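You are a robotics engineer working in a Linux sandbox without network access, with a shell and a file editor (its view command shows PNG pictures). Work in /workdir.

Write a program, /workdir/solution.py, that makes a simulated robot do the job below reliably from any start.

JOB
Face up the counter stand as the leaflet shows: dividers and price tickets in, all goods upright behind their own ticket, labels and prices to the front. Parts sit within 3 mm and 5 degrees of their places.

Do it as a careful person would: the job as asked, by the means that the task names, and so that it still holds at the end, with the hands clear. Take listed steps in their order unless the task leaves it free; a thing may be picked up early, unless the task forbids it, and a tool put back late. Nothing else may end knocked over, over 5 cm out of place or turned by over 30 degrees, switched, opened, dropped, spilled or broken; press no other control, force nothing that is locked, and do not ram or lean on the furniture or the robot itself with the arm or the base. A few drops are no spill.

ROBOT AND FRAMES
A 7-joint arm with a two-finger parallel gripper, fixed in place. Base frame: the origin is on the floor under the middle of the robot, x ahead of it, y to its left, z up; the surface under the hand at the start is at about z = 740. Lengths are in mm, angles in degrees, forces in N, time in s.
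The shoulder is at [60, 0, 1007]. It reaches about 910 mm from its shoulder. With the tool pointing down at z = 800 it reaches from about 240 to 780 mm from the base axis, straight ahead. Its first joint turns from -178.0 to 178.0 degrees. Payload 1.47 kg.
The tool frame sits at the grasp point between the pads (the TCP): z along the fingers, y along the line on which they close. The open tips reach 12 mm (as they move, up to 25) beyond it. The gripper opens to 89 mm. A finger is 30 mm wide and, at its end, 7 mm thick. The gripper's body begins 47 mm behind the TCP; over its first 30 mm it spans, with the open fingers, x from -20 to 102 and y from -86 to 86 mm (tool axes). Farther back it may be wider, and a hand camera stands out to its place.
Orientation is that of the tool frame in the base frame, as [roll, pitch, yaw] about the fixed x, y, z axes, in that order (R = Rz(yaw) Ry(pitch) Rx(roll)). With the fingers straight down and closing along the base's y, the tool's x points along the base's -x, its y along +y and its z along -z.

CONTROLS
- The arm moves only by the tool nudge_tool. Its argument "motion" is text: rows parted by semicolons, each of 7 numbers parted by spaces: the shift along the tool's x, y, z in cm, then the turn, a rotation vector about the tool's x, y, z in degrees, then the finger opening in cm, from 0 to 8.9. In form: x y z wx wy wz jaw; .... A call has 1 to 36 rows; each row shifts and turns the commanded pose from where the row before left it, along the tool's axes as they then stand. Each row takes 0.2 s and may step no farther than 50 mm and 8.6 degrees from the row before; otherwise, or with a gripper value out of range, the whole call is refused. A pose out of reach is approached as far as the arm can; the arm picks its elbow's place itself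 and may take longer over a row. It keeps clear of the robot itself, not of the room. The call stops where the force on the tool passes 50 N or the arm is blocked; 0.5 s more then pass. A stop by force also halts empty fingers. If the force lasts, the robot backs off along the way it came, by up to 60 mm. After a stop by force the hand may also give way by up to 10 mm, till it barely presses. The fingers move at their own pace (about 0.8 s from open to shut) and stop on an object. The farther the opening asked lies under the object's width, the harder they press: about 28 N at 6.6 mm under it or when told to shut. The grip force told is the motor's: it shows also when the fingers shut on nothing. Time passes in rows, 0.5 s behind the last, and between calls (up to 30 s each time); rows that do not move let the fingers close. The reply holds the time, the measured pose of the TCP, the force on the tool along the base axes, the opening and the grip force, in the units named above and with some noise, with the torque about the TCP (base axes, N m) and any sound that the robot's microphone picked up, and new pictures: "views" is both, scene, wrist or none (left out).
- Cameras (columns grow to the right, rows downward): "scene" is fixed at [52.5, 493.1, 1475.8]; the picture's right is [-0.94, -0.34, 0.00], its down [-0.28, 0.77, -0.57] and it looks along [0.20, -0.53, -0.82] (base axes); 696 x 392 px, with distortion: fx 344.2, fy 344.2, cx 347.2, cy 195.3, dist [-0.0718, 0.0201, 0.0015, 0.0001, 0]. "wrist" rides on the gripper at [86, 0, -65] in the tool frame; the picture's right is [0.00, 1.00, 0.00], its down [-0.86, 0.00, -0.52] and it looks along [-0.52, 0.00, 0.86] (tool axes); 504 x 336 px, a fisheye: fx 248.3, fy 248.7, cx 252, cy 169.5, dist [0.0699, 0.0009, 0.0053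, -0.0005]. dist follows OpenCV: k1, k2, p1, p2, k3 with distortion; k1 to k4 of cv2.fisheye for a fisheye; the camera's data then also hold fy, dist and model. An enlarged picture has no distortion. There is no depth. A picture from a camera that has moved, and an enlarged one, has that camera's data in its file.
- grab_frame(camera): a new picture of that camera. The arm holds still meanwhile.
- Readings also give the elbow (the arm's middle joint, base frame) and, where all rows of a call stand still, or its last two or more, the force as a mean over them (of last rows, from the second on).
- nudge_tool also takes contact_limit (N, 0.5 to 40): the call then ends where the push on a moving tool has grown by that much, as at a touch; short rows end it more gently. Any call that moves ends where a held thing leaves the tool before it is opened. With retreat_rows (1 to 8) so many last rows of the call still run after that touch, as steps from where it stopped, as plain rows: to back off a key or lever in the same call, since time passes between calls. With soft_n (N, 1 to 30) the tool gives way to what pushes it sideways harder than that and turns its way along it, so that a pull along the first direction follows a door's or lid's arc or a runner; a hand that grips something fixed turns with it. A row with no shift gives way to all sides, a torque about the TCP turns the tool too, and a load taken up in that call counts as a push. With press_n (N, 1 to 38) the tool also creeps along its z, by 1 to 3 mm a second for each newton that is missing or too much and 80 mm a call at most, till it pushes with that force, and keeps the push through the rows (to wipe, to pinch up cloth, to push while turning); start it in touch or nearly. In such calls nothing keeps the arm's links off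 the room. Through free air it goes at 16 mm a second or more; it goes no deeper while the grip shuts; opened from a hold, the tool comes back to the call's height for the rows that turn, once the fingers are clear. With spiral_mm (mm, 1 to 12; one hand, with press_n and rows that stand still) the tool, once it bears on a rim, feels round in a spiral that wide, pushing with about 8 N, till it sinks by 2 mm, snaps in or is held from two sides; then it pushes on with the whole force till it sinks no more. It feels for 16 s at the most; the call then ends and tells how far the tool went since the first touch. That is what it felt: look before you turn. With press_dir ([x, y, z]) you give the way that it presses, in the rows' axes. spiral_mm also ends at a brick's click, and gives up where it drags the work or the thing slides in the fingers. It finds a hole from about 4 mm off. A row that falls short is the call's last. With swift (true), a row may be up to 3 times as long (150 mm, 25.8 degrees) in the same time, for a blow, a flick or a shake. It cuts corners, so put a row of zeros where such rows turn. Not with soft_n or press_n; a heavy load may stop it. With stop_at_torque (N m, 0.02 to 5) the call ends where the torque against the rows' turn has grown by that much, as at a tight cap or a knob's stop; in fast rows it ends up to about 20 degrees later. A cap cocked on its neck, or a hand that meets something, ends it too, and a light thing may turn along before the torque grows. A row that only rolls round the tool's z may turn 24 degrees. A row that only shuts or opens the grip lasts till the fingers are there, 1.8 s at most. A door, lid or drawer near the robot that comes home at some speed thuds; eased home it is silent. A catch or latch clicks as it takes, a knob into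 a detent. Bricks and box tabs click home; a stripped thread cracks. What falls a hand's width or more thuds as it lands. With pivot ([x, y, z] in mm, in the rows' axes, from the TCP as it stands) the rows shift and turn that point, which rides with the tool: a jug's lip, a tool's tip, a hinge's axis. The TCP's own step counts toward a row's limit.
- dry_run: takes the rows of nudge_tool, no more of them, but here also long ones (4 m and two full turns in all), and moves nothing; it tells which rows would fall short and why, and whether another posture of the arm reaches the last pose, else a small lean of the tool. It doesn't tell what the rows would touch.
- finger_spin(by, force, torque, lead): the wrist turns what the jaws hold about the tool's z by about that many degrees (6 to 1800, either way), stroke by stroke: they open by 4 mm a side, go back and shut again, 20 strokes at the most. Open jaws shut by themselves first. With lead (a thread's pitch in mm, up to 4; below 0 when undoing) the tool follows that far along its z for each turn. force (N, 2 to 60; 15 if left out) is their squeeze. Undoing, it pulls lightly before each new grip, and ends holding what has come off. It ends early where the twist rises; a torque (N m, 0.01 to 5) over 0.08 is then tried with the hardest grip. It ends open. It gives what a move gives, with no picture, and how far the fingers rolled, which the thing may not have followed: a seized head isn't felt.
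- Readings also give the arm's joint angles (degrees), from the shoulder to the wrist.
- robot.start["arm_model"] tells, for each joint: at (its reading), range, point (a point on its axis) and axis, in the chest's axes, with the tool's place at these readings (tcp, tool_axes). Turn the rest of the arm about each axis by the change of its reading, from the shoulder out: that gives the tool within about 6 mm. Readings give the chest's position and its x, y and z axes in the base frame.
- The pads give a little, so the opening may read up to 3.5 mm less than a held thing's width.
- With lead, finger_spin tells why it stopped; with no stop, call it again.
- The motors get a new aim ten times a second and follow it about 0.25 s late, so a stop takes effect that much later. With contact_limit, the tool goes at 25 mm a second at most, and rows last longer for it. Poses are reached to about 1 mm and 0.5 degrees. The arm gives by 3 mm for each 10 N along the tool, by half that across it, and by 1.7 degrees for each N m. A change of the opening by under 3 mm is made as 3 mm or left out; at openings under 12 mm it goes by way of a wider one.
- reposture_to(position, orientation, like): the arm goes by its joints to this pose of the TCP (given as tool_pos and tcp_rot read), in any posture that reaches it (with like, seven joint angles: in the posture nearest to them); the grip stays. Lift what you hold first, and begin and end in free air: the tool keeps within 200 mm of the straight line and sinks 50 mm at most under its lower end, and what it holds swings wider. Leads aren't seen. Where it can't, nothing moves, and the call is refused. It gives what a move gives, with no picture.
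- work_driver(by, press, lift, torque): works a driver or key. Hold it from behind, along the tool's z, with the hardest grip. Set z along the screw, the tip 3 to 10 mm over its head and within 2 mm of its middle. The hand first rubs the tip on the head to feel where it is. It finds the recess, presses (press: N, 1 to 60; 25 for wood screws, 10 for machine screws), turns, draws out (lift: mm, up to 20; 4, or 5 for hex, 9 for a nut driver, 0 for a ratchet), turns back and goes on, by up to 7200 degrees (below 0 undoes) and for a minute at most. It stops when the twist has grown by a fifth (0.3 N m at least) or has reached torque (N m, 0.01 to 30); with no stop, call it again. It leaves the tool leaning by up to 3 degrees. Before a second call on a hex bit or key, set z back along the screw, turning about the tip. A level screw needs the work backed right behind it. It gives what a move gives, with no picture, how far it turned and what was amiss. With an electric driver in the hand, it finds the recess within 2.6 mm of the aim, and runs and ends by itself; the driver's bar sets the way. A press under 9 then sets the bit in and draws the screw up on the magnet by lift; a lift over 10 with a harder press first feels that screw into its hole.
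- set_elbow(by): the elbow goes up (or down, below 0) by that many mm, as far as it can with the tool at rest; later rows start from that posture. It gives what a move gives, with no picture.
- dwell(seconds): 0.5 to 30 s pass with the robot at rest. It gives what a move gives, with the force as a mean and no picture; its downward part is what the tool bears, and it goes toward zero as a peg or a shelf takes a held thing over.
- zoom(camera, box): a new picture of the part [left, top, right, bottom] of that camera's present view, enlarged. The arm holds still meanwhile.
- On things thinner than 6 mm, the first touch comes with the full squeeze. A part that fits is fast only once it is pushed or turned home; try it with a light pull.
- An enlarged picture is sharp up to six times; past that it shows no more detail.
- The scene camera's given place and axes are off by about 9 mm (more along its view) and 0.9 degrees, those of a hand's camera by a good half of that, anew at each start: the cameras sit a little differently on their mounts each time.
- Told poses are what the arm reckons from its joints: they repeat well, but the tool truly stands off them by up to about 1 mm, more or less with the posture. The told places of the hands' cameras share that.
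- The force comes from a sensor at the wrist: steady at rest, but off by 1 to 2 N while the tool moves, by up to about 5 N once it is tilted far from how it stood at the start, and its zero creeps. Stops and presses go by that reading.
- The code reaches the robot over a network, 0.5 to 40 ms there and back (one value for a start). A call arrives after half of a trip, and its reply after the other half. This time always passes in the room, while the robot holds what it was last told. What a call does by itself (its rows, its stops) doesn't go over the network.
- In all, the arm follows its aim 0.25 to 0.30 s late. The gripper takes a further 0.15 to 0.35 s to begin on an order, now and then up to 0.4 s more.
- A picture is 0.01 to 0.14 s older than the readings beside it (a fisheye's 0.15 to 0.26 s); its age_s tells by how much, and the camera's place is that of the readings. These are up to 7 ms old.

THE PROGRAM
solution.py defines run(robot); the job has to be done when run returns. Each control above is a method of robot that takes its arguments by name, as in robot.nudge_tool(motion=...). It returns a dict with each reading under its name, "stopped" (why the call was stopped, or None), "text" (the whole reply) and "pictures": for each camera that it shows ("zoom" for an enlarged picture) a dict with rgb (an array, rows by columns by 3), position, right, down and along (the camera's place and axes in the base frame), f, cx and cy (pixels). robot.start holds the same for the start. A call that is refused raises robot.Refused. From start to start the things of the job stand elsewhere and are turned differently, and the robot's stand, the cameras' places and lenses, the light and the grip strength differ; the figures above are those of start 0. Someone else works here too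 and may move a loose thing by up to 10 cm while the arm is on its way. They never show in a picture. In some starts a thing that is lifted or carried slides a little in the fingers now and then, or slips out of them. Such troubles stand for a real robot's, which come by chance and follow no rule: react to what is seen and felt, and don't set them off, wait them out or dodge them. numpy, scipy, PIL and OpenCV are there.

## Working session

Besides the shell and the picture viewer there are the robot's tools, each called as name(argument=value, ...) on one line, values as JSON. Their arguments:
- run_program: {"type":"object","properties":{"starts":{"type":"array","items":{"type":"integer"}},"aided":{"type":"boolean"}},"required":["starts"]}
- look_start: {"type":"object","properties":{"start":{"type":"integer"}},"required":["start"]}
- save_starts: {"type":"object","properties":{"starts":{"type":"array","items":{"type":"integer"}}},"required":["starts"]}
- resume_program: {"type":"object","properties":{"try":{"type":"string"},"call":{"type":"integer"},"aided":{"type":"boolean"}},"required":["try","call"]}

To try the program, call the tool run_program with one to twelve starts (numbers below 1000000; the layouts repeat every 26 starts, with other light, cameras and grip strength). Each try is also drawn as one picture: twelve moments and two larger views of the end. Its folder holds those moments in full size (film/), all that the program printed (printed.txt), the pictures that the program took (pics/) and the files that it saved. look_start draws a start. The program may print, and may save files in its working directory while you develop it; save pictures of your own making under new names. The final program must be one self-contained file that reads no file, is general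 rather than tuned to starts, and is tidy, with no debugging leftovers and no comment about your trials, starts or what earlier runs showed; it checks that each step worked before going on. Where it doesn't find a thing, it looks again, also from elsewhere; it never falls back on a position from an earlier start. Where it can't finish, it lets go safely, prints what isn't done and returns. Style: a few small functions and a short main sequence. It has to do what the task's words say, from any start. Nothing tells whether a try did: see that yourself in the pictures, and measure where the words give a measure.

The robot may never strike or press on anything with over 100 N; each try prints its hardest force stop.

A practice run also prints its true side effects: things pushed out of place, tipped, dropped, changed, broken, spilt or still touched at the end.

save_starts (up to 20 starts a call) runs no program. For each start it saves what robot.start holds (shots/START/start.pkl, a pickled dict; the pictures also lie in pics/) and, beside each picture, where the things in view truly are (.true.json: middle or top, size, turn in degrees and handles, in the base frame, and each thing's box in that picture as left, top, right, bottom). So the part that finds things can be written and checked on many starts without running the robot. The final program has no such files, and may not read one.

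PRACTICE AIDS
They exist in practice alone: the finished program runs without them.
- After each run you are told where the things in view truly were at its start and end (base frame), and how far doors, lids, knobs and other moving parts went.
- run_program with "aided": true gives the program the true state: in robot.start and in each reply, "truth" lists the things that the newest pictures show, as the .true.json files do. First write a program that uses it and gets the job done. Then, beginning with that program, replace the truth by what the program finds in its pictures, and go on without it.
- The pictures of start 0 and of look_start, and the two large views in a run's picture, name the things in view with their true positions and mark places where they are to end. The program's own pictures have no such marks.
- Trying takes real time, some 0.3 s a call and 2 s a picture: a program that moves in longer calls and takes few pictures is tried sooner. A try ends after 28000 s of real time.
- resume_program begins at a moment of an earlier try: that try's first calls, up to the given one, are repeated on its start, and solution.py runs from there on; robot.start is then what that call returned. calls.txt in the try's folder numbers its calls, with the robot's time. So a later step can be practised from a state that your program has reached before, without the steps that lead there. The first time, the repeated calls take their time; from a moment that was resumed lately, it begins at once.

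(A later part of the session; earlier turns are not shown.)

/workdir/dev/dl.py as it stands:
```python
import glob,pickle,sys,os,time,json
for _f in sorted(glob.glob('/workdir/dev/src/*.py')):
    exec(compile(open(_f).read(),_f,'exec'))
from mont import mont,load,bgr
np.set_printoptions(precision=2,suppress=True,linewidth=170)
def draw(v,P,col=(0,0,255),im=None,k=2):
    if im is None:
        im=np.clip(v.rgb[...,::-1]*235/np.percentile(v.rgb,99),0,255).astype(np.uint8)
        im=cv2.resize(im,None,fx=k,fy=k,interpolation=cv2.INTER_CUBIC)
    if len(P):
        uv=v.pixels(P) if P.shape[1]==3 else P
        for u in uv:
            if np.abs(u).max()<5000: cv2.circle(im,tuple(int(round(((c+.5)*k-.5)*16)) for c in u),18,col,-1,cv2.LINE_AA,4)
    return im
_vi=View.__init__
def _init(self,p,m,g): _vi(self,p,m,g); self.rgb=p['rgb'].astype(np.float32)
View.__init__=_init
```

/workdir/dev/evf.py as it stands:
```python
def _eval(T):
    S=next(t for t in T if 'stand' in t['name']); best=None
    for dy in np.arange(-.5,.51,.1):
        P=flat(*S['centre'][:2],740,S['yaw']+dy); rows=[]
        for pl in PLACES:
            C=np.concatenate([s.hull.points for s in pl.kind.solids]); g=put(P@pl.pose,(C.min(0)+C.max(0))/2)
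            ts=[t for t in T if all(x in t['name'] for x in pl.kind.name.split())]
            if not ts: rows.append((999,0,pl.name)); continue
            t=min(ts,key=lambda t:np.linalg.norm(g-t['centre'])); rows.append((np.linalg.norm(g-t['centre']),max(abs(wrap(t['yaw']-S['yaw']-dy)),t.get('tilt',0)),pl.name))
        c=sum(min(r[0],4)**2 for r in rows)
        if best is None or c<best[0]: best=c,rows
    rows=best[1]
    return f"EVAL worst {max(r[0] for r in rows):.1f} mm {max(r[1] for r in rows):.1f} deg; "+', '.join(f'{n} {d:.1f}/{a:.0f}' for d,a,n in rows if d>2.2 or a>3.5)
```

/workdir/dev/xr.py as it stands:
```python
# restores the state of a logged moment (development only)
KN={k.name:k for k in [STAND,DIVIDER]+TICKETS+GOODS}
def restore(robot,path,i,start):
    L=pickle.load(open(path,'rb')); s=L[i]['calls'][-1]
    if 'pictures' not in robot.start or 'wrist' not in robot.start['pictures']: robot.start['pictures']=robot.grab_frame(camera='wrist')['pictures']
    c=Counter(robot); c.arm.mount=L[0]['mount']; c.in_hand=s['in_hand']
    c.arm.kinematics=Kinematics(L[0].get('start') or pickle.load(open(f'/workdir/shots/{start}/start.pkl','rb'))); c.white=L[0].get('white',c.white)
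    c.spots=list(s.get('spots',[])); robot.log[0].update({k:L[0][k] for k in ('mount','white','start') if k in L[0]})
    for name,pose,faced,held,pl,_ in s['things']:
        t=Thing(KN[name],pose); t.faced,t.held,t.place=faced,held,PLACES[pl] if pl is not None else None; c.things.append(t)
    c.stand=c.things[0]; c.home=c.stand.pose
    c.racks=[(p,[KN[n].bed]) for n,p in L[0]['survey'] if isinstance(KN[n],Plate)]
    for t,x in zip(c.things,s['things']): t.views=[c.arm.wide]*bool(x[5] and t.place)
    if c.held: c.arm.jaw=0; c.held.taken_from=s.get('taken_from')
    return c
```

View /workdir/runs/059_start308/film.png

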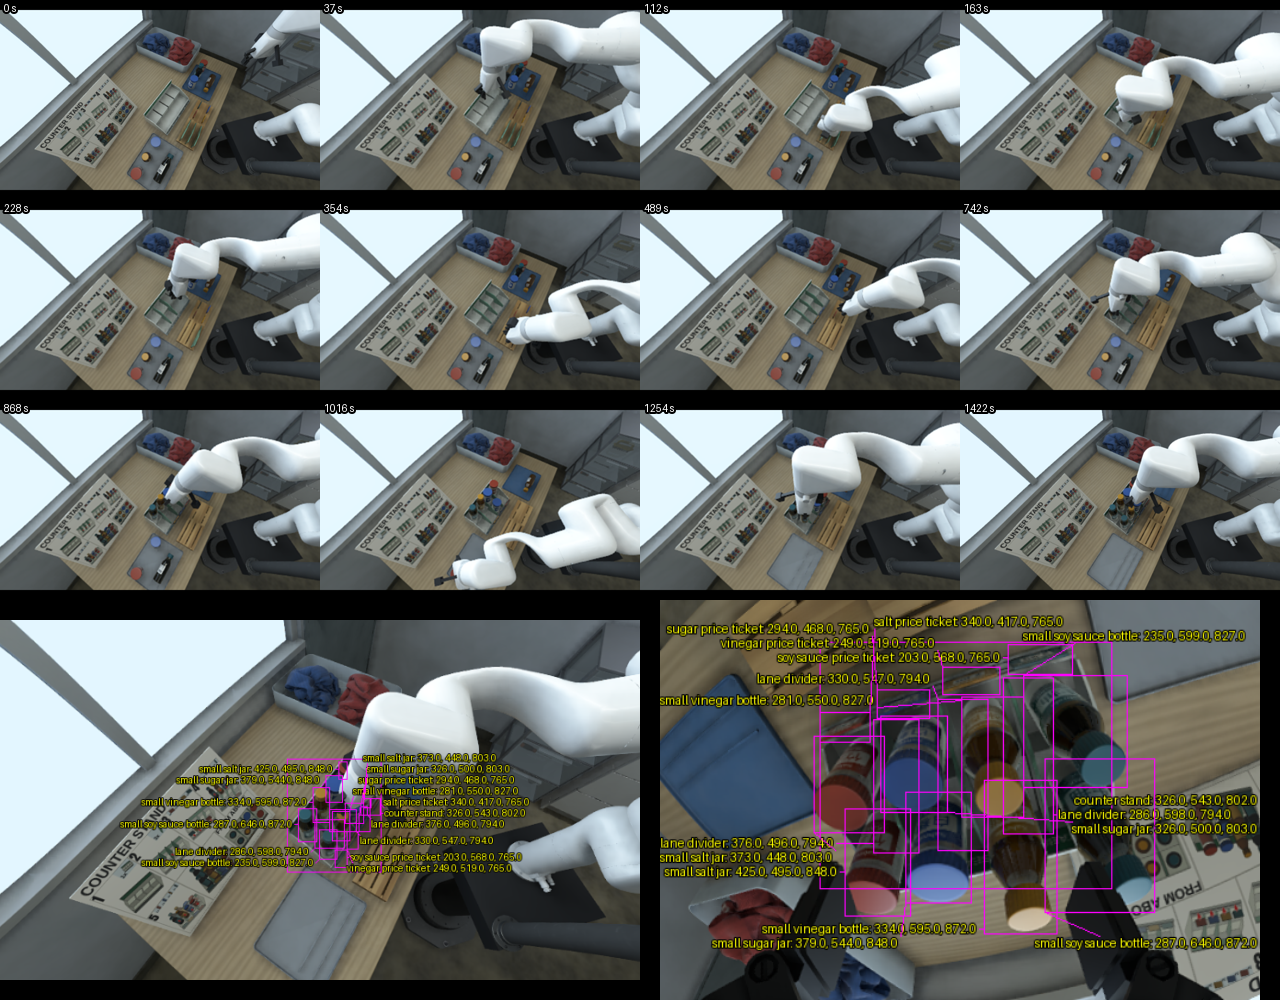

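```bash
cd /workdir && cat dev/src/i_job.py
```

```text
# ---------------------------------------------------------------- the job

def look_at_stand(counter):
    stand = counter.stand
    counter.go_and_look(stand.middle, heading(-stand.pose[:3, 1]), 300)
    measure_stand(counter, counter.arm.snap(stand.corners(20)), 15)


def search_stand(counter):
    """Find the stand again after it has been moved."""
    if counter.held and isinstance(counter.held.kind, Good) and not counter.held.taken_from[1]:
        put_back(counter)
    for thing in counter.things:
        if thing.place and isinstance(thing.kind, Good):
            thing.views = []
    with contextlib.suppress(Lost):
        return look_at_stand(counter)
    with contextlib.suppress(Lost):
        return find_stand(counter, look_round(counter, counter.stand.middle, 230, (180, 130, -130)), look_at_stand)
    return find_stand(counter, sweep(counter, (-20, 5, 35, 65, 95)), look_at_stand)


def draw_stand_in(counter):
    """Slide the stand by a side wall to where it was first seen, turned a little toward the robot."""
    arm, stand, home = counter.arm, counter.stand, counter.home
    bearing = heading(home[:3, 3] - arm.kinematics.shoulder)
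    away = np.clip(wrap(heading(home[:3, 1]) - bearing), -26, 26)
    goal = frame(1.5 * away * toward(bearing + 90)) @ home @ turn(Z, -away)
    costs = np.sum([awkwardness(counter, stand, pose, STAND.grips) for pose in (stand.pose, goal)], 0)
    costs += [grip.cost for grip in STAND.grips]
    distance, angle = apart(stand.pose, goal)
    if np.isinf(costs.min()) or distance < 15 and angle < 5:
        raise Trouble("the stand cannot be brought nearer")
    grip = STAND.grips[costs.argmin()]
    arm.set_jaw(grip.width + SLACK)
    counter.travel(counter.hover(stand.pose @ grip.pose, 70))
    measure_stand(counter, arm.snap(stand.corners(0)))
    if lower(arm, stand.pose @ grip.pose, 5) > 1:
        raise Trouble("the fingers met something at the stand")
    arm.set_jaw(0)
    arm.glide(goal @ grip.pose, stride=4, contact_limit=30)
    arm.set_jaw(grip.width + SLACK)
    slid = arm.pose @ inverse(grip.pose)
    counter.set_stand(flat(*slid[:2, 3], home[2, 3], heading(slid[:3, 0])))
    rise(counter)
    look_at_stand(counter)


def wider_looks(counter, near):
    """Sets of pictures: from round a point, then from round the stand, then of the whole counter."""
    yield look_round(counter, near * (1, 1, 0) + (TABLE + 30) * Z, 190, (0, 130, -130))
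    yield look_round(counter, counter.before_stand(120), 230, (60, 180, -60))
    yield sweep(counter, (-20, 5, 35, 65, 95))


def search(counter, kind, near):
    """Find a thing that has been moved, dropped or overlooked. What seems to be one is checked from close by."""
    counter.arm.set_jaw(OPEN)
    wrong = []
    for views in wider_looks(counter, near):
        found = best_first((merit * len(some) ** 0.5, thing) for some in [views] + [[view] for view in views]
                           for merit, thing in find(kind, some, counter.white, counter.things))
        new = (thing for _, thing in found if all(np.linalg.norm(thing.middle - spot) > 15 for spot in wrong))
        for thing in itertools.islice(new, 4):
            wrong.append(thing.middle)
            thing.disturbed = True
            with contextlib.suppress(Trouble):
                inspect(counter, thing)
                counter.things.append(thing)
                return
    raise Missing(f"no {kind.name} was found")


def sits(counter, thing, place, leeway):
    """Whether a thing is within so many mm of a place. It cannot sit too low, so that is put down to the measuring."""
    middle = frame(thing.kind.middle)
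    x, y, z, *turned = step_between(counter.stand.pose @ place.pose @ middle, thing.pose @ middle)
    return np.linalg.norm((x, y, max(z, 0))) < leeway and np.linalg.norm(turned) < 1.55 * leeway


def choose(counter, place):
    """The thing for a place: the one that is there, else the nearest, and an upright one before one that lies."""
    goal = put(counter.stand.pose, place.pose[:3, 3])

    def trouble_with(thing):
        distance = np.linalg.norm(thing.middle - goal)
        return thing.place is None, distance > 40, distance / 100 + 4 * (not thing.upright) + counter.whims(1)[0]

    if not any(thing.place in (None, place) for thing in counter.of_kind(place.kind)):
        search(counter, place.kind, goal)
    return min((thing for thing in counter.of_kind(place.kind) if thing.place in (None, place)), key=trouble_with)


def recover(counter, trouble):
    """Get the hand clear, and look for what has gone missing."""
    lost = getattr(trouble, "thing", None)
    counter.setbacks += trouble is not None
    if counter.held:
        feel_hold(counter)
    rise(counter)
    if isinstance(trouble, TooFar):
        draw_stand_in(counter)
    elif lost is counter.stand:
        search_stand(counter)
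    elif lost in counter.things:
        counter.things.remove(lost)
        search(counter, lost.kind, lost.middle)


def fill(counter, place):
    """Bring a thing of the right kind to a place and see that it sits there. Tells whether it does."""
    trouble, move, misses, counter.setbacks, leeway = None, None, 0, 0, 2.1
    for _ in range(14):
        try:
            recover(counter, trouble)
            trouble = None
            if counter.held and (move is None or misses > 3):
                put_back(counter)
            if not counter.held:
                thing = choose(counter, place)
                inspect(counter, thing)
                if sits(counter, thing, place, leeway):
                    thing.place = place
                    return True
                leeway = min(leeway + 0.2 * bool(thing.place), 2.5)
                move, misses = plan(counter, thing, place), 0
                take(counter, thing, move)
            leave(counter, move, misses)
        except Trouble as new:
            print(f"{place.name}: {new}")
            trouble, misses = new, misses + 1
            if isinstance(new, Missing):
                break
    return False


def fill_in_order(counter, places):
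    """Fill places step by step, the farthest first. Those that fail are tried again before the next step."""
    places = sorted(places, key=lambda place: (place.rank, -counter.distance(place)))
    for _, step in itertools.groupby(places, key=lambda place: int(place.rank)):
        for place in [place for place in step if not fill(counter, place)]:
            fill(counter, place)
    attempt(put_back, counter)


def look_over(counter):
    """Look at the whole stand from two sides, and closely at what seems amiss. Returns the places that are filled."""
    stand, views = counter.stand, []
    counter.arm.set_jaw(OPEN)
    for side in (20, -20):
        counter.go_and_look(stand.middle, heading(-stand.pose[:3, 1]) + side, 290)
        views.append(counter.arm.snap(np.r_[stand.corners(0), raised(stand.pose, 200)[None, :3, 3]]))
        measure_stand(counter, views[-1])
    placed = [thing for thing in counter.things if thing.place]
    for thing, seen in zip(placed, map(copy.copy, placed)):
        support = measure_resting(seen, views, counter.bodies(thing), 3)
        if support < SEEN - 0.1 or not sits(counter, seen, thing.place, 2.7):
            inspect(counter, thing)
    return [thing.place for thing in placed if sits(counter, thing, thing.place, 2.6)]


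def attempt(step, counter):
    """Run a step till it goes through, recovering from each trouble. Returns what it returns, or else None."""
    trouble, counter.setbacks = None, 0
    for _ in range(5):
        try:
            recover(counter, trouble)
            return step(counter)
        except Trouble as new:
            print(new)
            trouble = new


def run(robot):
    counter, undone = Counter(robot), PLACES
    for _ in range(3 if attempt(survey, counter) else 0):
        fill_in_order(counter, undone)
        seen = attempt(look_over, counter) or []
        undone = [place for place in PLACES if place not in seen]
        if not undone:
            break
    print("Not done: " + ", ".join(place.name for place in undone) if undone else "The stand is faced up.")
```

```bash
cd /workdir && cat dev/src/h_hand.py
```

```text
# ---------------------------------------------------------------- close looks

def measure(counter, thing, view, reach):
    """Measure a resting thing in a new picture, along with the last ones if it has not moved. Tells if it is there."""
    before, others = thing.pose, counter.bodies(thing)
    if measure_resting(thing, [view], others, reach) < SEEN:
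        thing.pose = before
        return False
    unmoved = apart(before, thing.pose)[0] < (16 if thing.unsure else 8)
    earlier = [old for old in thing.views if old is not view and unmoved]
    thing.views = earlier[-1:] + [view]
    if len(thing.views) > 1:
        thing.pose = before
        measure_resting(thing, thing.views, others, 4)
    return True


def measure_stand(counter, view, reach=8):
    """Measure the stand in a picture, by its own edges and by those of the things that have been seen in it."""
    stand, carried = counter.stand, [counter.held.body] if counter.held else []
    edges = edges_in_sight(stand, counter.bodies(stand) + carried, view, stand.pose)
    rows = [edges[clearance(put(stand.pose, edges[:, None, :3]), counter.bodies(stand)) > 1.2]]
    for thing in counter.things:
        if thing.place and thing.views:
            edges = edges_in_sight(thing, counter.bodies(thing) + carried, view, thing.pose)
            rows.append(moved(inverse(stand.pose) @ thing.pose, edges[::3 if isinstance(thing.kind, Good) else 1]))
    edges, spread = np.concatenate(rows), (reach, reach, 0.01, 0.01, 0.01, reach / 3)
    pose, support = best_pose(lambda *_: edges, stand.pose, [view], stand.pose, spread)
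    if support < SEEN - 0.1:
        raise Lost(stand)
    counter.set_stand(pose)


def measure_held(counter, view, lifted):
    """Measure how the held thing sits in the fingers. Once it is lifted, it may have slid down."""
    thing, tool, others = counter.held, counter.arm.pose, counter.bodies()
    axes = flat(*put(tool, (tip_reach(view.gap) - 9) * Z), heading(tool[:3, 1]) - 90)
    thing.pose = tool @ counter.in_hand
    if lifted:
        slide(thing, view, others, axes)
    along, down = (0.5, 1) if lifted else (2, 0.3)
    fit(thing, [view], others, axes, (along, 1, down, 1, 0.5, 4 if isinstance(thing.kind, Good) else 0.5))
    counter.in_hand = inverse(tool) @ thing.pose


def sides_to_look_from(counter, thing):
    bearing = heading(thing.middle - counter.arm.kinematics.shoulder)
    if thing.place:
        front = heading(-counter.stand.pose[:3, 1])
        nearer = np.copysign(1, wrap(bearing + 180 - front))
        return front + nearer * np.array((60, -60, 35, -35) if thing.kind is DIVIDER else (0, 25, -25, 0))
    if isinstance(thing.kind, Plate) and not thing.lying:
        sides = (50, -130, 130, -50) if thing.kind is DIVIDER else (20, 170, -40, 140)
        return heading(thing.pose[:3, 0]) + np.array(sides)
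    return bearing + np.array((0, 150, -100, 70))


def inspect(counter, thing):
    """Look closely at a thing till its place and the way that it faces are known."""
    thing.faced, thing.views, misses = False, [], 0
    for side in sides_to_look_from(counter, thing):
        counter.go_and_look(thing.middle, side, 230, 15, thing)
        if thing.place:
            measure_stand(counter, counter.arm.snap(counter.stand.corners(0)))
        view = counter.arm.snap(thing.corners(15))
        if measure(counter, thing, view, 8):
            if thing.unsure and len(thing.views) < 2:
                continue
            for seen in thing.views if thing.unsure else [view]:
                read_print(thing, seen, counter.bodies(thing))
            plain = thing.kind is DIVIDER or thing.unsure and thing.lying
            if thing.faced and measure(counter, thing, view, 2) or plain:
                return
        elif (misses := misses + 1) == 2:
            break
    if thing.disturbed or isinstance(thing.kind, Good):
        raise Lost(thing)
    thing.disturbed = True
    inspect(counter, thing)


# ---------------------------------------------------------------- choosing a grip

Move = collections.namedtuple("Move", "grip width place goal")
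SLACK = 12  # The fingers open so much wider than what they take or leave.
OVER_STAND = 120  # A thing is kept above this height till the stand has been seen below it.


def points_down(grip, pose=frame()):
    """Whether a grip on a thing at this pose comes from above."""
    return (pose @ grip.pose)[2, 2] < -0.55


def awkwardness(counter, thing, poses, grips, height=70):
    """The cost of coming down from a height on the thing, at each pose with its grip; infinite where it cannot be."""
    kinematics = counter.arm.kinematics
    tools = poses @ np.reshape([grip.pose for grip in grips], (-1, 4, 4))
    widths = np.array([grip.width for grip in grips])
    costs = np.where(tools[:, 2, 2] < -0.55, 0.0, np.inf)
    if np.isfinite(costs).any():
        above, clear = kinematics.solve(raised(tools[costs == 0], height))
        joints, usable = kinematics.solve(tools[costs == 0], above)
        costs[costs == 0] = np.where(usable & clear, np.maximum(strain(joints), strain(above)), np.inf)
    known = spatial.ConvexHull(np.concatenate([other.corners(25)[:, :2] for other in counter.things]
                                              + [[kinematics.shoulder[:2]]])).equations
    for width in set(widths[np.isfinite(costs)]):
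        some, points = np.isfinite(costs) & (widths == width), hand_points(round(width + SLACK))
        lowest = 9 * any(width == grip.width for grip in thing.kind.edge_grips)
        room = np.min([counter.room(raised(tools[some], up), points, 5, thing) for up in (lowest, 20, 45)], 0)
        points = put_each(tools[some], points[::5])
        astray = np.minimum((points[..., :2] @ known[:, :2].T + known[:, 2]).max(2), TABLE + CLUTTER - points[..., 2])
        costs[some] += np.where(room > 1.5, np.maximum(8 - room, 0) / 1.5 + np.maximum(astray.max(1), 0) / 6, np.inf)
    return costs


def free_spots(counter, thing):
    """Where goods have stood, or for a ticket the top of the dividers' rack, unless other things are there."""
    tops = [put(pose, (RACK - 5) * Z) for pose, beds in counter.racks if DIVIDER.bed in beds]
    spots = [np.mean(tops, 0)] if tops and isinstance(thing.kind, Ticket) else []
    if isinstance(thing.kind, Good):
        spots = counter.spots + [thing.pose[:3, 3]] * bool(thing.upright and not thing.place)
    return [spot for spot in spots if clearance(np.array([[spot + 30 * Z]]), counter.bodies(thing))[0] > 35]


def handier_poses(counter, thing):
    """Poses in which a thing can be laid down, with the same side up, and then be stood up with ease."""
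    same_side_up = min(thing.kind.turns, key=lambda turned: turned[0, :3] @ thing.pose[2, :3])
    lying = thing.kind.rests[1] @ frame(-thing.kind.middle) @ same_side_up
    spots = free_spots(counter, thing) + [np.r_[thing.middle[:2], TABLE + 3]] * isinstance(thing.kind, Good)
    poses = np.array([flat(*spot + shift, yaw) @ lying for yaw in range(0, 360, 20) for spot in spots
                      for shift in grid((-25, 0, 25), (-25, 0, 25), [0])])
    skin = np.concatenate([solid.skin(12) for solid in thing.kind.solids])
    poses = poses[clearance(put_each(poses, skin), counter.bodies(thing)) > 12]
    grip = min(filter(points_down, thing.grips), key=lambda grip: (lying @ grip.pose)[2, 2])
    costs = awkwardness(counter, thing, poses, [grip] * len(poses))
    return poses[np.argsort(costs)[:min(40, (costs < 6).sum())]]


def stopovers(counter, thing, taking, goals):
    """The easiest moves of a thing to these poses, given the cost of taking it with each grip."""
    grips = thing.grips
    fitting = [k for k in np.argsort(taking)[:np.isfinite(taking).sum()] for goal in goals[:1]
               if points_down(grips[k], goal)]
    options = list(itertools.product(fitting[:6], goals))
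    if options:
        costs = awkwardness(counter, thing, np.array([goal for _, goal in options]), [grips[k] for k, _ in options])
        costs += [taking[k] for k, _ in options]
        for k, goal in (options[index] for index in np.argsort(costs)[:min(12, np.isfinite(costs).sum())]):
            yield Move(grips[k].pose, grips[k].width, None, goal)


def plan(counter, thing, place):
    """The easiest move of a thing to its place, or else to a free spot from which it can be moved on."""
    grips, spots = thing.grips, free_spots(counter, thing)
    taking = awkwardness(counter, thing, thing.pose, grips) + [grip.cost for grip in grips] + counter.whims(len(grips))
    goal, height = counter.stand.pose @ place.pose, OVER_STAND + 40 - place.pose[2, 3]
    leaving = awkwardness(counter, thing, goal, grips, height)
    if thing.kind is DIVIDER:
        leaving = np.maximum(leaving, awkwardness(counter, thing, goal @ DIVIDER.way_in[-1][0], grips, height))
    if not np.isfinite(leaving).any() and counter.distance(place) > 720:
        raise TooFar("the place is out of reach")
    best = np.argmin(taking + leaving)
    if np.isfinite(taking + leaving)[best] and (thing.upright or not spots):
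        return Move(grips[best].pose, grips[best].width, place, None)
    if spots or isinstance(thing.kind, Good):
        standing = [flat(*spot, yaw) for spot in spots for yaw in range(0, 360, 20)]
        for move in stopovers(counter, thing, taking, standing):
            if np.isfinite(awkwardness(counter, thing, move.goal, grips) + leaving).any():
                return move
        for move in stopovers(counter, thing, taking, [] if thing.upright else handier_poses(counter, thing)):
            return move
    if thing.unsure and counter.setbacks < 5:
        raise Lost(thing)
    raise Trouble(f"no grip takes the {thing.kind.name} to its place")


# ---------------------------------------------------------------- taking and leaving

def lower(arm, tool, limit):
    """Go over a pose and down to it, the last bit slowly. Returns how far above it a touch stopped the tool."""
    height = arm.pose[2, 3] - tool[2, 3]
    if height < 8 or arm.glide(raised(tool, height), raised(tool, 6), stride=5, contact_limit=limit):
        arm.glide(tool, stride=1.5, contact_limit=limit)
    return arm.pose[2, 3] - tool[2, 3] if arm.reading["stopped"] else 0.0


def touch_down(arm, depth):
    """Unless something has been touched already, go on down slowly, so far at the most. Tells if there is a touch."""
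    return arm.reading["stopped"] or not arm.glide(raised(arm.pose, -depth), stride=1.5, contact_limit=5)


def rise(counter):
    """Go straight up till the hand and its load are clear."""
    clear = counter.hover(counter.arm.pose, 0)
    if apart(clear, counter.arm.pose)[0] > 1:
        counter.arm.glide(clear, stride=12)


def take(counter, thing, move):
    arm = counter.arm
    arm.set_jaw(move.width + SLACK)
    counter.travel(counter.hover(thing.pose @ move.grip, 35))
    if not measure(counter, thing, arm.snap(thing.corners(12)), 5):
        raise Trouble(f"the {thing.kind.name} is not seen under the hand")
    deeper = 2.5 * (thing.lying and isinstance(thing.kind, Ticket))  # The tips feel for what a flat ticket lies on.
    if lower(arm, raised(thing.pose @ move.grip, -deeper), 5) > 1 + 2 * deeper:
        raise Trouble(f"the fingers met something at the {thing.kind.name}")
    arm.set_jaw(0)
    if isinstance(thing.kind, Good) and thing.upright and not thing.place:
        counter.spots.append(thing.pose[:3, 3])
    off_centre = step_between(arm.pose, thing.pose @ move.grip) * (1, 0, 1, 0, 1, 0)
    counter.in_hand = small(off_centre) @ inverse(move.grip)
    thing.held, thing.views, thing.taken_from = True, [], (thing.pose, thing.place)
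    thing.place = None
    check_hold(counter, lifted=False)
    at_first = counter.in_hand
    if arm.glide(raised(arm.pose, 25), stride=5):
        rise(counter)
    check_hold(counter)
    if apart(at_first, counter.in_hand)[0] > 10:
        put_back(counter)
        raise Trouble(f"the {thing.kind.name} slid too far in the fingers")


def feel_hold(counter):
    """Make sure that the fingers do not shut on nothing."""
    arm, thing = counter.arm, counter.held
    if arm.reading["stopped"]:
        arm.set_jaw(0)
    thing.pose = arm.pose @ counter.in_hand
    if arm.reading["finger_gap"] < 1.5:
        thing.held, thing.disturbed = False, True
        shift = (thing.pose - thing.taken_from[0])[:3, 3]
        if np.linalg.norm(shift[:2]) > 40 or shift[2] > 80 and isinstance(thing.kind, Good):
            raise Lost(thing)
        thing.pose, thing.place = thing.taken_from
        raise Trouble(f"the {thing.kind.name} slipped out")


def check_hold(counter, extra=(), lifted=True):
    """Measure the held thing in a picture that also shows some more points, and return the picture."""
    feel_hold(counter)
    view = counter.arm.snap(np.concatenate([counter.held.corners(10), *extra]))
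    measure_held(counter, view, lifted)
    return view


def leave(counter, move, misses):
    """Set the held thing down at the move's place or goal, looking before each leg of the way in.

    A plate that keeps missing its slot is aimed a little to either side."""
    arm, thing = counter.arm, counter.held
    aside = frame(isinstance(thing.kind, Plate) * (0, 0, 0.9, -0.9)[misses % 4] * X)

    def goal():
        return counter.stand.pose @ move.place.pose if move.place else move.goal

    def tool(offset):
        level = flat(*goal()[:3, 3], heading(goal()[:3, 0]))
        return level @ aside @ offset @ inverse(level) @ goal() @ inverse(counter.in_hand)

    counter.travel(counter.hover(tool(thing.kind.way_in[0][0]), 0, OVER_STAND if move.place else 20))
    for leg, (offset, short) in enumerate(thing.kind.way_in):
        view = check_hold(counter, [put(goal(), grid((-70, 70), (-70, 70), [0]))])
        if move.place:
            with contextlib.suppress(Lost if leg else ()):
                measure_stand(counter, view, 5)
        if lower(arm, tool(offset), 7) > short:
            raise Trouble(f"the {thing.kind.name} met something on its way in")
    if thing.kind is DIVIDER:
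        arm.glide(tool(nose_down(0.3, 5, 1.5)), stride=2, contact_limit=7)
    if (isinstance(thing.kind, Good) or not move.place) and not touch_down(arm, 15):
        raise Trouble(f"the {thing.kind.name} found nothing to stand on")
    let_go(counter, goal(), move.place)


def let_go(counter, pose, place):
    thing = counter.held
    counter.arm.set_jaw(counter.arm.gap + SLACK - 2)
    thing.pose, thing.held, thing.place = pose, False, place
    rise(counter)


def put_back(counter):
    """Set the held thing, if there is one, down where it was taken from."""
    if not counter.held:
        return
    check_hold(counter)
    pose, place = counter.held.taken_from
    pose = counter.stand.pose @ place.pose if place else pose
    tool = pose @ inverse(counter.in_hand)
    if np.linalg.norm((tool - counter.arm.pose)[:2, 3]) > 15:
        counter.travel(counter.hover(tool, 30))
    lower(counter.arm, raised(tool, -2.5), 7)
    touch_down(counter.arm, 30)
    counter.held.disturbed = True
    let_go(counter, pose, place)
```

```bash
cd /workdir && ls dev | head -100; cat dev/mk.sh; tail -n 130 runs/059_start308/calls.txt | cut -c1-200 | head -60
```

```text
a.png
b.png
base.py
dl.py
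e1.py
e2.py
e3.py
e4.py
ed.py
ends.py
ends059.txt
evf.py
found.pkl
lay.py
loc.py
m1.py
m2.py
m3.py
m4.py
m5.py
m6.py
m7.py
m8.py
m_scene0.png
m_wrist0.png
m_wrist1.png
mk.sh
mk_sv.py
mk_yawset.py
mont.py
o.txt
o1.txt
o2.txt
p1.py
rec.py
rect.py
rq.pkl
rq2.pkl
sim.py
sm.py
solution_final_059.py
spy.py
src
src_039
src_044
src_049
src_051
src_053
src_058
src_old
src_v21
sv
t2.py
t_ad.py
t_ask.py
t_bias.py
t_cal2.py
t_dbg.py
t_f.py
t_f2.py
t_find.py
t_fl.py
t_fl2.py
t_held.py
t_held2.py
t_held3.py
t_held4.py
t_held5.py
t_held6.py
t_held7.py
t_held8.py
t_hue.py
t_hv.py
t_hy.py
t_in2.py
t_in3.py
t_in4.py
t_ins.py
t_joint.py
t_joint0.py
t_joint2.py
t_l2.py
t_lie.py
t_lie2.py
t_loc.py
t_map.py
t_mast.py
t_mast2.py
t_model.py
t_mount.py
t_mv.py
t_pl.py
t_plan.py
t_rel.py
t_rn.py
t_rob.py
t_rob2.py
t_rp.py
t_rp2.py
t_rp3.py
cd /workdir; cat dev/src/*.py dev/rec.py dev/spy.py dev/evf.py dev/xr.py dev/${1:-x9}.py > solution.py; python -m pyflakes solution.py 2>/dev/null | head; python -c "import ast;ast.parse(open('solution.py').read())"; date
770 1215.8 s nudge_tool
771 1215.8 s zoom
772 1217.3 s reposture_to
773 1219.4 s reposture_to
774 1221.4 s reposture_to
775 1222.3 s reposture_to
776 1223.2 s nudge_tool
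777 1223.2 s zoom
778 1228.2 s nudge_tool
779 1229.4 s reposture_to
780 1231.0 s reposture_to
781 1232.0 s reposture_to
782 1233.0 s nudge_tool
783 1233.0 s zoom
784 1236.0 s nudge_tool
785 1237.9 s nudge_tool
786 1240.2 s nudge_tool
787 1240.2 s zoom
788 1242.2 s nudge_tool
789 1243.4 s nudge_tool
790 1243.4 s zoom
791 1249.2 s nudge_tool
792 1250.9 s reposture_to
793 1252.6 s reposture_to
794 1253.7 s reposture_to
795 1254.6 s nudge_tool
796 1254.6 s zoom
797 1260.2 s nudge_tool
798 1261.9 s nudge_tool
799 1261.9 s zoom
800 1264.1 s nudge_tool
801 1265.8 s nudge_tool
802 1267.1 s nudge_tool
803 1269.0 s nudge_tool
804 1271.0 s nudge_tool
805 1272.5 s reposture_to
806 1274.6 s reposture_to
807 1276.8 s reposture_to
808 1277.6 s reposture_to
809 1278.5 s nudge_tool
810 1278.5 s zoom
811 1278.8 s zoom
812 1280.6 s reposture_to
813 1282.7 s reposture_to
814 1284.7 s reposture_to
815 1285.6 s reposture_to
816 1286.5 s nudge_tool
817 1286.6 s zoom
818 1294.2 s nudge_tool
819 1295.4 s reposture_to
820 1297.2 s reposture_to
821 1299.1 s reposture_to
822 1300.3 s reposture_to
823 1301.2 s nudge_tool
824 1301.2 s zoom
825 1304.2 s nudge_tool
826 1305.9 s nudge_tool
827 1308.4 s nudge_tool
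828 1308.4 s zoom
829 1310.6 s nudge_tool
```

```bash
cd /workdir && cat dev/spy.py dev/xu.py dev/sm.py dev/evf.py dev/t_v.py | head -260
```

```text
# development only: logs what the program measures beside the truth
_LOG=open('log.txt','w'); _C=[None]; _R=[None]
np.set_printoptions(precision=1,suppress=True,linewidth=200)
def say(*a): print(f'{_R[0].last["clock"]:6.0f} #{_R[0].n:<4d} p{len(_R[0].log)-1:<4d}',*a,file=_LOG,flush=True)
def _centre(th):
    P=np.concatenate([s.hull.points for s in th.kind.solids]); return put(th.pose,(P.min(0)+P.max(0))/2)
def _vs(th):
    T=[t for t in getattr(_R[0],'tr',[]) if all(x in t['name'] for x in th.kind.name.split())]
    if not T: return ''
    t=min(T,key=lambda t:np.linalg.norm(_centre(th)-t['centre'])); yaw=t['yaw']-90*('ticket' in th.kind.name)
    d=(_centre(th)-t['centre'])@turn(Z,yaw)[:3,:3]
    return f"err {d} yaw {wrap(heading(th.pose[:3,0])-yaw):.1f} tilt {np.degrees(np.arccos(min(1,th.pose[2,2]))):.1f}/{t['tilt']}"
_sup=[]
def _wrap(name,after):
    f=globals()[name]
    def g(*a,**k):
        if name not in ('best_pose',): _sup.clear()
        if name in ('measure','measure_stand','measure_held'): _snap(name,a,k)
        try: r=f(*a,**k)
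        except Trouble as t:
            if name!='best_pose': say('!!',name,t,_s())
            raise
        after(r,*a); return r
    globals()[name]=g
_vi=View.__init__
def _init(s,*a): _vi(s,*a); s.n=len(_R[0].log)-1
View.__init__=_init
def _snap(name,a,k):
    c=a[0]; things=c.things+[x for x in a if isinstance(x,Thing) and x not in c.things]; args=[('thing',things.index(x)) if isinstance(x,Thing) else ('view',x.n) if isinstance(x,View) else x for x in a[1:]]
    _R[0].log[-1].setdefault('calls',[]).append(dict(name=name,args=args,kw=k,in_hand=c.in_hand,tool=c.arm.pose,joints=c.arm.joints,spots=list(c.spots),taken_from=c.held and (c.held.taken_from[0],None),
        things=[(t.kind.name,t.pose.copy(),t.faced,t.held,PLACES.index(t.place) if t.place else None,[v.n for v in t.views]) for t in things]))
def _note(th): _R[0].log[-1].setdefault('fits',[]).append((th.kind.name,th.pose.copy(),th.held,th.faced))
def _s(): return ' '.join(f'{x:.2f}' for x in _sup)
_wrap('best_pose',lambda r,*a:_sup.append(r[1]))
_wrap('measure',lambda r,c,th,*a:(say('  measure',th.kind.name,r,_s(),'faced'*th.faced,_vs(th)),_note(th)))
_wrap('measure_stand',lambda r,c,*a:(say('  stand',_s(),_vs(c.stand)),_note(c.stand)))
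_mv=[None]
def _held(r,c,*a):
    th=c.held or _mv[1]; say('  held',_s(),'gap',_R[0].last['finger_gap'],'slid',step_between(np.eye(4),c.in_hand@_mv[0].grip),_vs(th)); _note(th)
_wrap('measure_held',_held)
def _plan(r,c,th,place): _mv[:]=[r,th]; say('PLAN',place.name,'direct' if r.place else 'stage' if r.goal[2,2]>.8 else 'TURN','lean',round(np.degrees(np.arccos(min(1,-r.grip[2,2])))),'side',round(heading(r.grip[:3,0])),'tipz',round(put(r.grip,tip_reach(r.width)*Z)[2]))
_wrap('plan',_plan)
_wrap('lower',lambda r,arm,tool,*a:say('  lower',round(r,1),'off',(arm.pose[:3,3]-tool[:3,3])@tool[:3,:3],step_between(tool,arm.pose)[3:],'F',np.array(arm.reading['wrist_force']),(arm.reading['stopped'] or '')[:60]))
def _sits(r,c,th,place,*a):
    if th.place: say('SITS',place.name,r,step_between(c.stand.pose@place.pose,th.pose))
_wrap('sits',_sits)
def _fromtruth(counter,kinds,views):
    T=[]
    for p in _R[0].log:
        for t in p['truth'] or []:
            if not any(t['name']==u['name'] and np.linalg.norm(np.subtract(t['centre'],u['centre']))<10 for u in T): T.append(t)
    for kind in kinds:
        for t in T:
            if all(x in t['name'] for x in kind.name.split()):
                P=np.concatenate([s.hull.points for s in kind.solids]); R=turn(Z,t['yaw']-90*('ticket' in kind.name)) if isinstance(kind,Plate) else np.eye(4)
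                if t['tilt']>45: R=turn(Z,t['yaw'])@turn(X,90)
                counter.things.append(Thing(kind,frame(np.add(t['centre'],(2,-2,0)))@R@frame(-(P.min(0)+P.max(0))/2)))

for _n in ('take','leave','inspect'): _wrap(_n,lambda *a:None)
_wrap('search',lambda r,c,kind,*a:say('SEARCHED',kind.name,[(t.middle.round(),t.upright) for t in c.of_kind(kind)]))
for _n in ('put_back','search_stand','look_over'): _wrap(_n,lambda r,*a,n=_n:say(n.upper(),r and [p.name for p in PLACES if p not in r]))
def _surveyed(r,c):
    _R[0].log[0]['mount']=c.arm.mount; _R[0].log[0]['white']=c.white; _R[0].log[0]['start']={k:v for k,v in _R[0].start.items() if k!='pictures'}
    say('SURVEY',len(r)); _R[0].log[0]['survey']=[(t.kind.name,t.pose.copy()) for t in r]
_wrap('survey',_surveyed)
_run=run
def run(robot):
    robot=Rec(robot); _R[0]=robot
    try:
        _run(robot)
        if robot.tr: print(_eval(robot.tr)); say(_eval(robot.tr))
    except Exception: print(traceback.format_exc()[-700:])
    robot.save()
# summary of a run's logs
import sys,glob,re
for f in sorted(glob.glob(f'/workdir/runs/{int(sys.argv[1]):03d}_*/log.txt')):
    print('==',f.split('/')[-2]); L=open(f).read().split('\n'); end=next((i for i,l in enumerate(L) if 'LOOK_OVER' in l),None)
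    for l in L:
        if re.search(r'!!|STOP|SOUND|SEARCH|PUT_BACK|LOOK_OVER|SITS.*False|held False|EVAL',l): print(re.sub(r'; the commanded.*|the held thing ','',re.sub(r' +',' ',l))[:140])
def _eval(T):
    S=next(t for t in T if 'stand' in t['name']); best=None
    for dy in np.arange(-.5,.51,.1):
        P=flat(*S['centre'][:2],740,S['yaw']+dy); rows=[]
        for pl in PLACES:
            C=np.concatenate([s.hull.points for s in pl.kind.solids]); g=put(P@pl.pose,(C.min(0)+C.max(0))/2)
            ts=[t for t in T if all(x in t['name'] for x in pl.kind.name.split())]
            if not ts: rows.append((999,0,pl.name)); continue
            t=min(ts,key=lambda t:np.linalg.norm(g-t['centre'])); rows.append((np.linalg.norm(g-t['centre']),max(abs(wrap(t['yaw']-S['yaw']-dy)),t.get('tilt',0)),pl.name))
        c=sum(min(r[0],4)**2 for r in rows)
        if best is None or c<best[0]: best=c,rows
    rows=best[1]
    return f"EVAL worst {max(r[0] for r in rows):.1f} mm {max(r[1] for r in rows):.1f} deg; "+', '.join(f'{n} {d:.1f}/{a:.0f}' for d,a,n in rows if d>2.2 or a>3.5)
from dl import *
ims=[];lab=[];cache={}
for s,i in eval(sys.argv[2]):
    if s not in cache: cache[s]=load(int(sys.argv[1]),s)
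    ims.append(bgr(cache[s][i])); lab.append(f'{s}/{i}')
mont(ims,int(sys.argv[3]),'a.png',float(sys.argv[4]),lab)
```

```bash
cd /workdir && cat dev/src/d_kinds.py
```

```text
# ---------------------------------------------------------------- the things of the job
# Each stands on its origin with z up. Goods and the stand have their front toward -y; plates are thin along x.
# A way in is a list of poses, relative to the place, each with how far short of it a touch may end the move.

TABLE = 740.0
RACK = 21  # The racks hide the plates up to this height.
WHITE = np.log([235.0, 235, 235])


def chroma(colour):
    """A log colour without its brightness."""
    return colour - colour.mean(-1, keepdims=True)


Grip = collections.namedtuple("Grip", "pose width cost")


def grip_at(tip, camera_side, lean, width, cost):
    """The grip that has the finger tips at this point when they are shut on this width."""
    return Grip(hand_pose(tip, camera_side, lean) @ frame(-tip_reach(width) * Z), width, cost)


class Stand:
    name, colour, middle = "stand", np.log([60.0, 115, 86]), 55 * Z
    rests, marks, edge_grips = [frame()], grid((-60, 60), [40], [30]), []
    solids = [box((-140, 140), (-80, 80), (0, 12)), box((-140, 140), (-80, -77.5), (0, 15.2)),
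              box((-140, 140), (-68, -64), (0, 23)), box((-140, 140), (76, 80), (0, 124.5)),
              *[slab((side * 136.3, side * 139.7), [(-64, 0), (-64, 30), (16, 86), (76, 86), (76, 0)])
                for side in (1, -1)],
              *[box((x - 31.2, x + 31.2), (6.3, 76), (0, 54)) for x in (-102, -34, 34, 102)]]
    faces = np.c_[grid(range(-130, 131, 10), [75.9], (62, 75, 88)), np.tile(-Y, (81, 1))]
    grips = [grip_at((x, y, z), side, lean, 3.4, y > 0) for x in (-138, 138) for y, z in ((40, 66), (-25, 36))
             for side, lean in ((-90, 0), (-90, 20), (90, 0), (90, -20))]

    def __init__(self):
        green = WHITE - self.colour
        self.header = mirrored(np.r_[edge((0, 75.8, 93.3), (134, 75.8, 93.3), -Z, green),
                                     edge((0, 75.8, 122.8), (134, 75.8, 122.8), Z, green),
                                     edge((135.9, 75.8, 95), (135.9, 75.8, 121), X, green),
                                     edge((0, 80, 125), (138, 80, 125), Z - Y, LIGHTER)])
        self.wall = box((-140.1, 140.1), (75.9, 80.1), (0, 125))
        rows = [edge((0, -67.8, 23.15), (134, -67.8, 23.15), Y + Z, LIGHTER),
                edge((0, -63.8, 23.15), (134, -63.8, 23.15), Z - Y, LIGHTER),
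                edge((0, -80.5, 15.7), (138, -80.5, 15.7), Y + Z, ANY)]
        for x, side in ((2.4, 1), (65.6, -1), (70.4, 1)):
            rows += [edge((x, 9, 54.65), (x, 72, 54.65), side * X + Z, LIGHTER),
                     edge((x, 6, 16), (x, 6, 50), side * X, LIGHTER)]
        for x in (34, 102):
            rows += [edge((x - 26, 6, 56.6), (x + 26, 6, 56.6), Y + Z, ANY),
                     edge((x - 24, -71.7, 14), (x + 24, -71.7, 14), Y + Z, LIGHTER),
                     edge((x - 24, -76.05, 14), (x + 24, -76.05, 14), Z - Y, LIGHTER)]
            rows += [edge((x + 26.5 * side, -75.3, 14), (x + 26.5 * side, -72.5, 14), Z + side * X, LIGHTER)
                     for side in (1, -1)]
        for x, side in ((140.05, -1), (136.4, 1)):
            rows += [edge((x, 20, 86.4), (x, 72, 86.4), side * X + Z, LIGHTER),
                     edge((x, -60, 33.7), (x, 12, 83.55), side * X + Z, LIGHTER)]
        self.rows = mirrored(np.concatenate(rows))

    def edges(self, eye, printed):
        return np.r_[self.rows, self.header if eye[1] < 60 else outline(self.wall, eye, ANY, False)]

    def pattern(self, rest):
        """Points in the thing, points just beside them outside of it, and which of the first are coloured."""
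        header = grid(np.linspace(-128, 128, 9), [75.8], (100, 116))
        ends = grid((-128, 128), [75.8], (100, 108, 116))
        return (np.r_[header, ends], np.r_[header + (header - (0, 75.8, 108)) * (0, 0, 2.5), ends * (1.15, 1, 1)],
                np.ones(24, bool))


class Part:
    """What dividers, tickets and goods share. Its turns change only where the print is, not the outline."""
    turns, edge_grips = [frame()], []

    def pattern(self, rest):
        """Points in the thing, points just beside them outside of it, and which of the first are coloured."""
        up = rest[2, :3]
        solids = self.outlined[:1] if up[2] > 0.9 else self.outlined
        rims = [outline(solid, 3000 * up + self.middle + (9, 7, 5), ANY, False) for solid in solids]
        rims = [rows[(rows[:, 6:9] @ up > -0.1) & (np.abs(rows[:, 3:6] @ up) < 0.8)] for rows in rims]
        rims = [rows[::len(rows) // 16 + 1] for rows in rims]
        rows = np.concatenate(rims)
        outward = unit(rows[:, 6:9] - np.outer(rows[:, 6:9] @ up, up))
        inner = rows[:, :3] - min(5, self.width / 2 if up[2] > 0.9 else 5) * outward - up
        return inner, rows[:, :3] + self.margin * outward, np.arange(len(rows)) < len(rims[0])


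class Plate(Part):
    """A divider or a ticket. Its bed is the piece of its rack that is round it."""
    rests, margin, marks = [frame(5 * Z)], 13, grid([0], (-20, 20), [28])

    def __init__(self, name, colour, width, corners, tips, bed, way_in):
        self.name, self.colour, self.width, self.bed, self.way_in = name, np.log(colour), width, bed, way_in
        self.solids = self.outlined = [slab((-width / 2, width / 2), corners)]
        self.middle = self.solids[0].hull.points.mean(0)
        face = grid([width / 2], range(-24, 25, 2), np.arange(17, 37, 1.5))
        self.faces = np.concatenate([np.c_[face, np.tile(X, (len(face), 1))] * (s, s, 1, s, s, 1) for s in (1, -1)])
        self.grips = [grip_at((0, y, z + abs(lean) / 4), side, lean, width, abs(lean) / 10)
                      for side, (y, z) in zip((90, -90), tips) for lean in range(-40, 41, 10)]

    def edges(self, eye, printed):
        return outline(self.solids[0], eye, -chroma(self.colour))


class Ticket(Plate):
    """A plate with a name and a white price field on its +x face.

    When it lies flat it is taken by its edges: from straight above, or at a slant that lets it be stood up."""
    rests = Plate.rests + [frame(height * Z) @ turn(Y, 90) for height in (1.5, 19)]
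    turns, flip = [frame(), turn(Z, 180)], frame(38 * Z) @ turn(X, 180)
    field = 15.7, 11.3, 26

    def __init__(self, name, colour):
        super().__init__(name + " ticket", colour, 3, grid((-26, 26), (0, 38)), [(0, 20.5)] * 2,
                         box((-25, 25), (-38, 38), (-5, 10.5)), [(frame(18 * Z), 0), (frame(-0.5 * Z), 5.5)])
        across = frame(self.middle) @ turn(X, 90) @ frame(-self.middle)
        grips = [(frame(), grip_at((9.7, 0, 22.5), 0, 38, 52, 0)), (frame(), grip_at((-2.5, 0, 19), 0, 90, 52, 0)),
                 (across, grip_at((-2.5, 0, 19), 0, 90, 38, 0))]
        self.edge_grips = [grip._replace(pose=turned @ flipped @ way @ grip.pose)
                           for turned in self.turns for flipped in (frame(), self.flip) for way, grip in grips]

    def paint(self, points):
        half, low, high = self.field
        field = ((points > (0, -half, low)) & (points < (2, half, high))).all(1)
        return np.where(field[:, None], 0.7 * WHITE + 0.3 * self.colour, self.colour)

    def edges(self, eye, printed):
        rows = [super().edges(eye, printed)]
        if printed and unit(eye - self.middle)[0] > 0.2:
            half, low, high = self.field
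            corners = grid([self.width / 2], (-half, half), (low, high))[[0, 2, 3, 1, 0]]
            rows += [edge(a, b, np.cross(b - a, X), self.colour - WHITE) for a, b in itertools.pairwise(corners)]
        return np.concatenate(rows)


class Good(Part):
    """A jar or a bottle: a coloured cap, a coloured label with a white field in front and a white label behind."""
    turns, margin = [turn(Z, angle) for angle in range(0, 360, 3)], 6
    way_in = [(frame(18 * Z), 0), (frame(-2.5 * Z), 8)]

    def __init__(self, name, colour, filling, body, cap, labels, name_span):
        """Labels are given as bottom, top and half of the angle that they span."""
        self.name, self.colour, self.filling = name, np.log(colour), np.log(filling)
        self.labels, self.name_span = labels, name_span
        self.radius, (cap_radius, height) = body[0][0], cap[-1]
        self.width, self.middle, self.marks = 2 * self.radius, height / 2 * Z, np.outer((0.4, 0.9), height * Z)
        self.solids, self.outlined = ([lathe(cap, step), lathe(body, step)] for step in (20, 5))
        self.rests = [frame(3 * Z), frame((self.radius + 3) * Z) @ turn(Y, 90)]
        angle, z = grid(range(0, 360, 3), np.arange(labels[0][0] + 1, labels[0][1] - 1, 1.5)).T
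        self.faces = np.c_[(self.radius + 0.3) * toward(angle) + np.outer(z, Z), toward(angle)]
        self.grips = [grip_at((height - depth) * Z, side, lean, 2 * cap_radius, abs(lean) / 10 + 6 - depth / 5)
                      for depth, side, lean in grid((29, 22, 15), range(0, 360, 15), (-32, -22, -11, 0, 11, 22, 32))]
        self.grips += [grip_at(0.42 * height * Z - 5 * np.sign(lean) * toward(side), side, lean, self.width, 5)
                       for side in range(0, 360, 10) for lean in (40, 50, 70, 90, 110, -70, -90, -110)]

    def paint(self, points):
        angle, z = wrap(heading(points.T) + 90), points[:, 2]
        label, field, back = self.labels
        low, high = field[:2]
        writing = [(label, 0), (field, 1), ((low + 3.8, high - 3.7, 43), 0.65), ((high + 4.1, high + 9.4, 33), 0.4),
                   ((low - 8.5, low - 2.2, self.name_span), 0.45), ((low - 15.6, low - 11.4, 18), 0.25)]
        patches = [(0, patch, white * WHITE + (1 - white) * self.colour) for patch, white in writing]
        patches += [(180, back, WHITE), (180, (back[0] + 3, back[0] + 16, 28), WHITE - 0.6),
                    (180, (back[1] - 9, back[1] - 4, 28), WHITE - 0.4)]
        colours = np.tile(self.filling, (len(points), 1))
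        for middle, (bottom, top, half), colour in patches:
            colours[(np.abs(wrap(angle - middle)) < half) & (z > bottom) & (z < top)] = colour
        return colours

    def edges(self, eye, printed):
        body = outline(self.outlined[1], eye, ANY, False)
        cap = outline(self.outlined[0], eye, ANY if printed else -chroma(self.colour), False)
        rows = [cap, body[np.abs(body[:, 5]) > 0.5]]
        changes = (-chroma(self.colour), self.colour - WHITE, DARKER)
        for (low, high, half), middle, change in zip(self.labels, (-90, -90, 90), changes) if printed else ():
            angles = middle + np.arange(8 - half, half - 7, 5)
            border = [np.c_[self.radius * toward(angles) + z * Z, toward(angles + 90),
                            np.tile(np.r_[side * Z, unit(change)], (len(angles), 1))]
                      for z, side in ((low, -1), (high, 1))]
            for side in (1, -1):
                foot = self.radius * toward(middle + side * half)
                border.append(edge(foot + (low + 3) * Z, foot + (high - 3) * Z,
                                   toward(middle + side * (half + 90)), change))
            border = np.concatenate(border)
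            rows.append(border[(unit(border[:, :2]) * unit(eye[:2] - border[:, :2])).sum(1) > 0.25])
        return np.concatenate(rows)


def bottle(name, colour, filling):
    return Good(name + " bottle", colour, filling, [(23.1, 0), (23.1, 99), (12, 123)], [(14.9, 130.5), (14.9, 149.2)],
                [(34.3, 90.8, 72.6), (52.4, 76.2, 58.8), (39.2, 80.2, 39.5)], 51)


def jar(name, colour, name_span):
    return Good(name + " jar", colour, (190, 190, 190), [(25.1, 0), (25.1, 81)], [(25.6, 86.5), (25.6, 101.3)],
                [(20.3, 75.9, 72), (38.4, 62.1, 58.3), (26, 66, 40)], name_span)


def nose_down(y, z, degrees):
    """A divider's pose, relative to its place, with its heel shifted so far and its nose lowered."""
    return frame((0, 69 + y, z)) @ turn(X, degrees) @ frame(-69 * Y)


TEAL, ORANGE, BLUE, RED = (45, 115, 130), (215, 145, 50), (70, 110, 210), (195, 70, 60)
STAND = Stand()
DIVIDER = Plate("divider", (110, 152, 129), 4, [(-69, 0), (69, 0), (69, 85), (10, 85), (-69, 30)], [(14, 50), (24, 56)],
                box((-18, 18), (-80, 80), (-5, RACK - 5)), [(nose_down(-3, 68, 13), 0), (nose_down(0, 34, 13), 5)])
TICKETS = [Ticket("soy sauce", TEAL), Ticket("vinegar", ORANGE), Ticket("sugar", BLUE), Ticket("salt", RED)]
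GOODS = [bottle("soy sauce", TEAL, (55, 55, 55)), bottle("vinegar", ORANGE, (115, 85, 55)),
         jar("sugar", BLUE, 42), jar("salt", RED, 30)]

# What goes where on the stand, ranked by the leaflet's steps. In each row the low jars go in before the bottles.
Place = dataclasses.make_dataclass("Place", ["name", "kind", "pose", "rank"], eq=False)
LANES = (-102, -34, 34, 102)
PLACES = ([Place(f"divider {k + 1}", DIVIDER, flat(x, 6, 12, 0), 2) for k, x in enumerate((-68, 0, 68))]
          + [Place(kind.name, kind, flat(x, -73.9, 6, -90), 3) for kind, x in zip(TICKETS, LANES)]
          + [Place(f"{row} {kind.name}", kind, flat(x, y, z, 0), step + 0.5 * ("bottle" in kind.name))
             for step, row, y, z in ((4, "back", 41, 57.5), (5, "front", -29, 12.5))
             for kind, x in zip(GOODS, LANES)])
```

```bash
cd /workdir && ls runs/059_start308/pics | tail -n 60 | tr '\n' ' '
```

```text
801_zoom.json 801_zoom.png 805_zoom.json 805_zoom.png 808_zoom.json 808_zoom.png 815_zoom.json 815_zoom.png 818_zoom.json 818_zoom.png 828_zoom.json 828_zoom.png 834_zoom.json 834_zoom.png 840_zoom.json 840_zoom.png 844_zoom.json 844_zoom.png 847_zoom.json 847_zoom.png 854_zoom.json 854_zoom.png 857_zoom.json 857_zoom.png 868_zoom.json 868_zoom.png 869_zoom.json 869_zoom.png 875_zoom.json 875_zoom.png 882_zoom.json 882_zoom.png 886_zoom.json 886_zoom.png 889_zoom.json 889_zoom.png 897_zoom.json 897_zoom.png 900_zoom.json 900_zoom.png 910_zoom.json 910_zoom.png 917_zoom.json 917_zoom.png 921_zoom.json 921_zoom.png 924_zoom.json 924_zoom.png 930_zoom.json 930_zoom.png 933_zoom.json 933_zoom.png 944_zoom.json 944_zoom.png 945_zoom.json 945_zoom.png 953_zoom.json 953_zoom.png 959_zoom.json 959_zoom.png 
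```

```bash
cd /workdir && sh dev/mk.sh xu
```

```text
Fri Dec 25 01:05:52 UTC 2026
```

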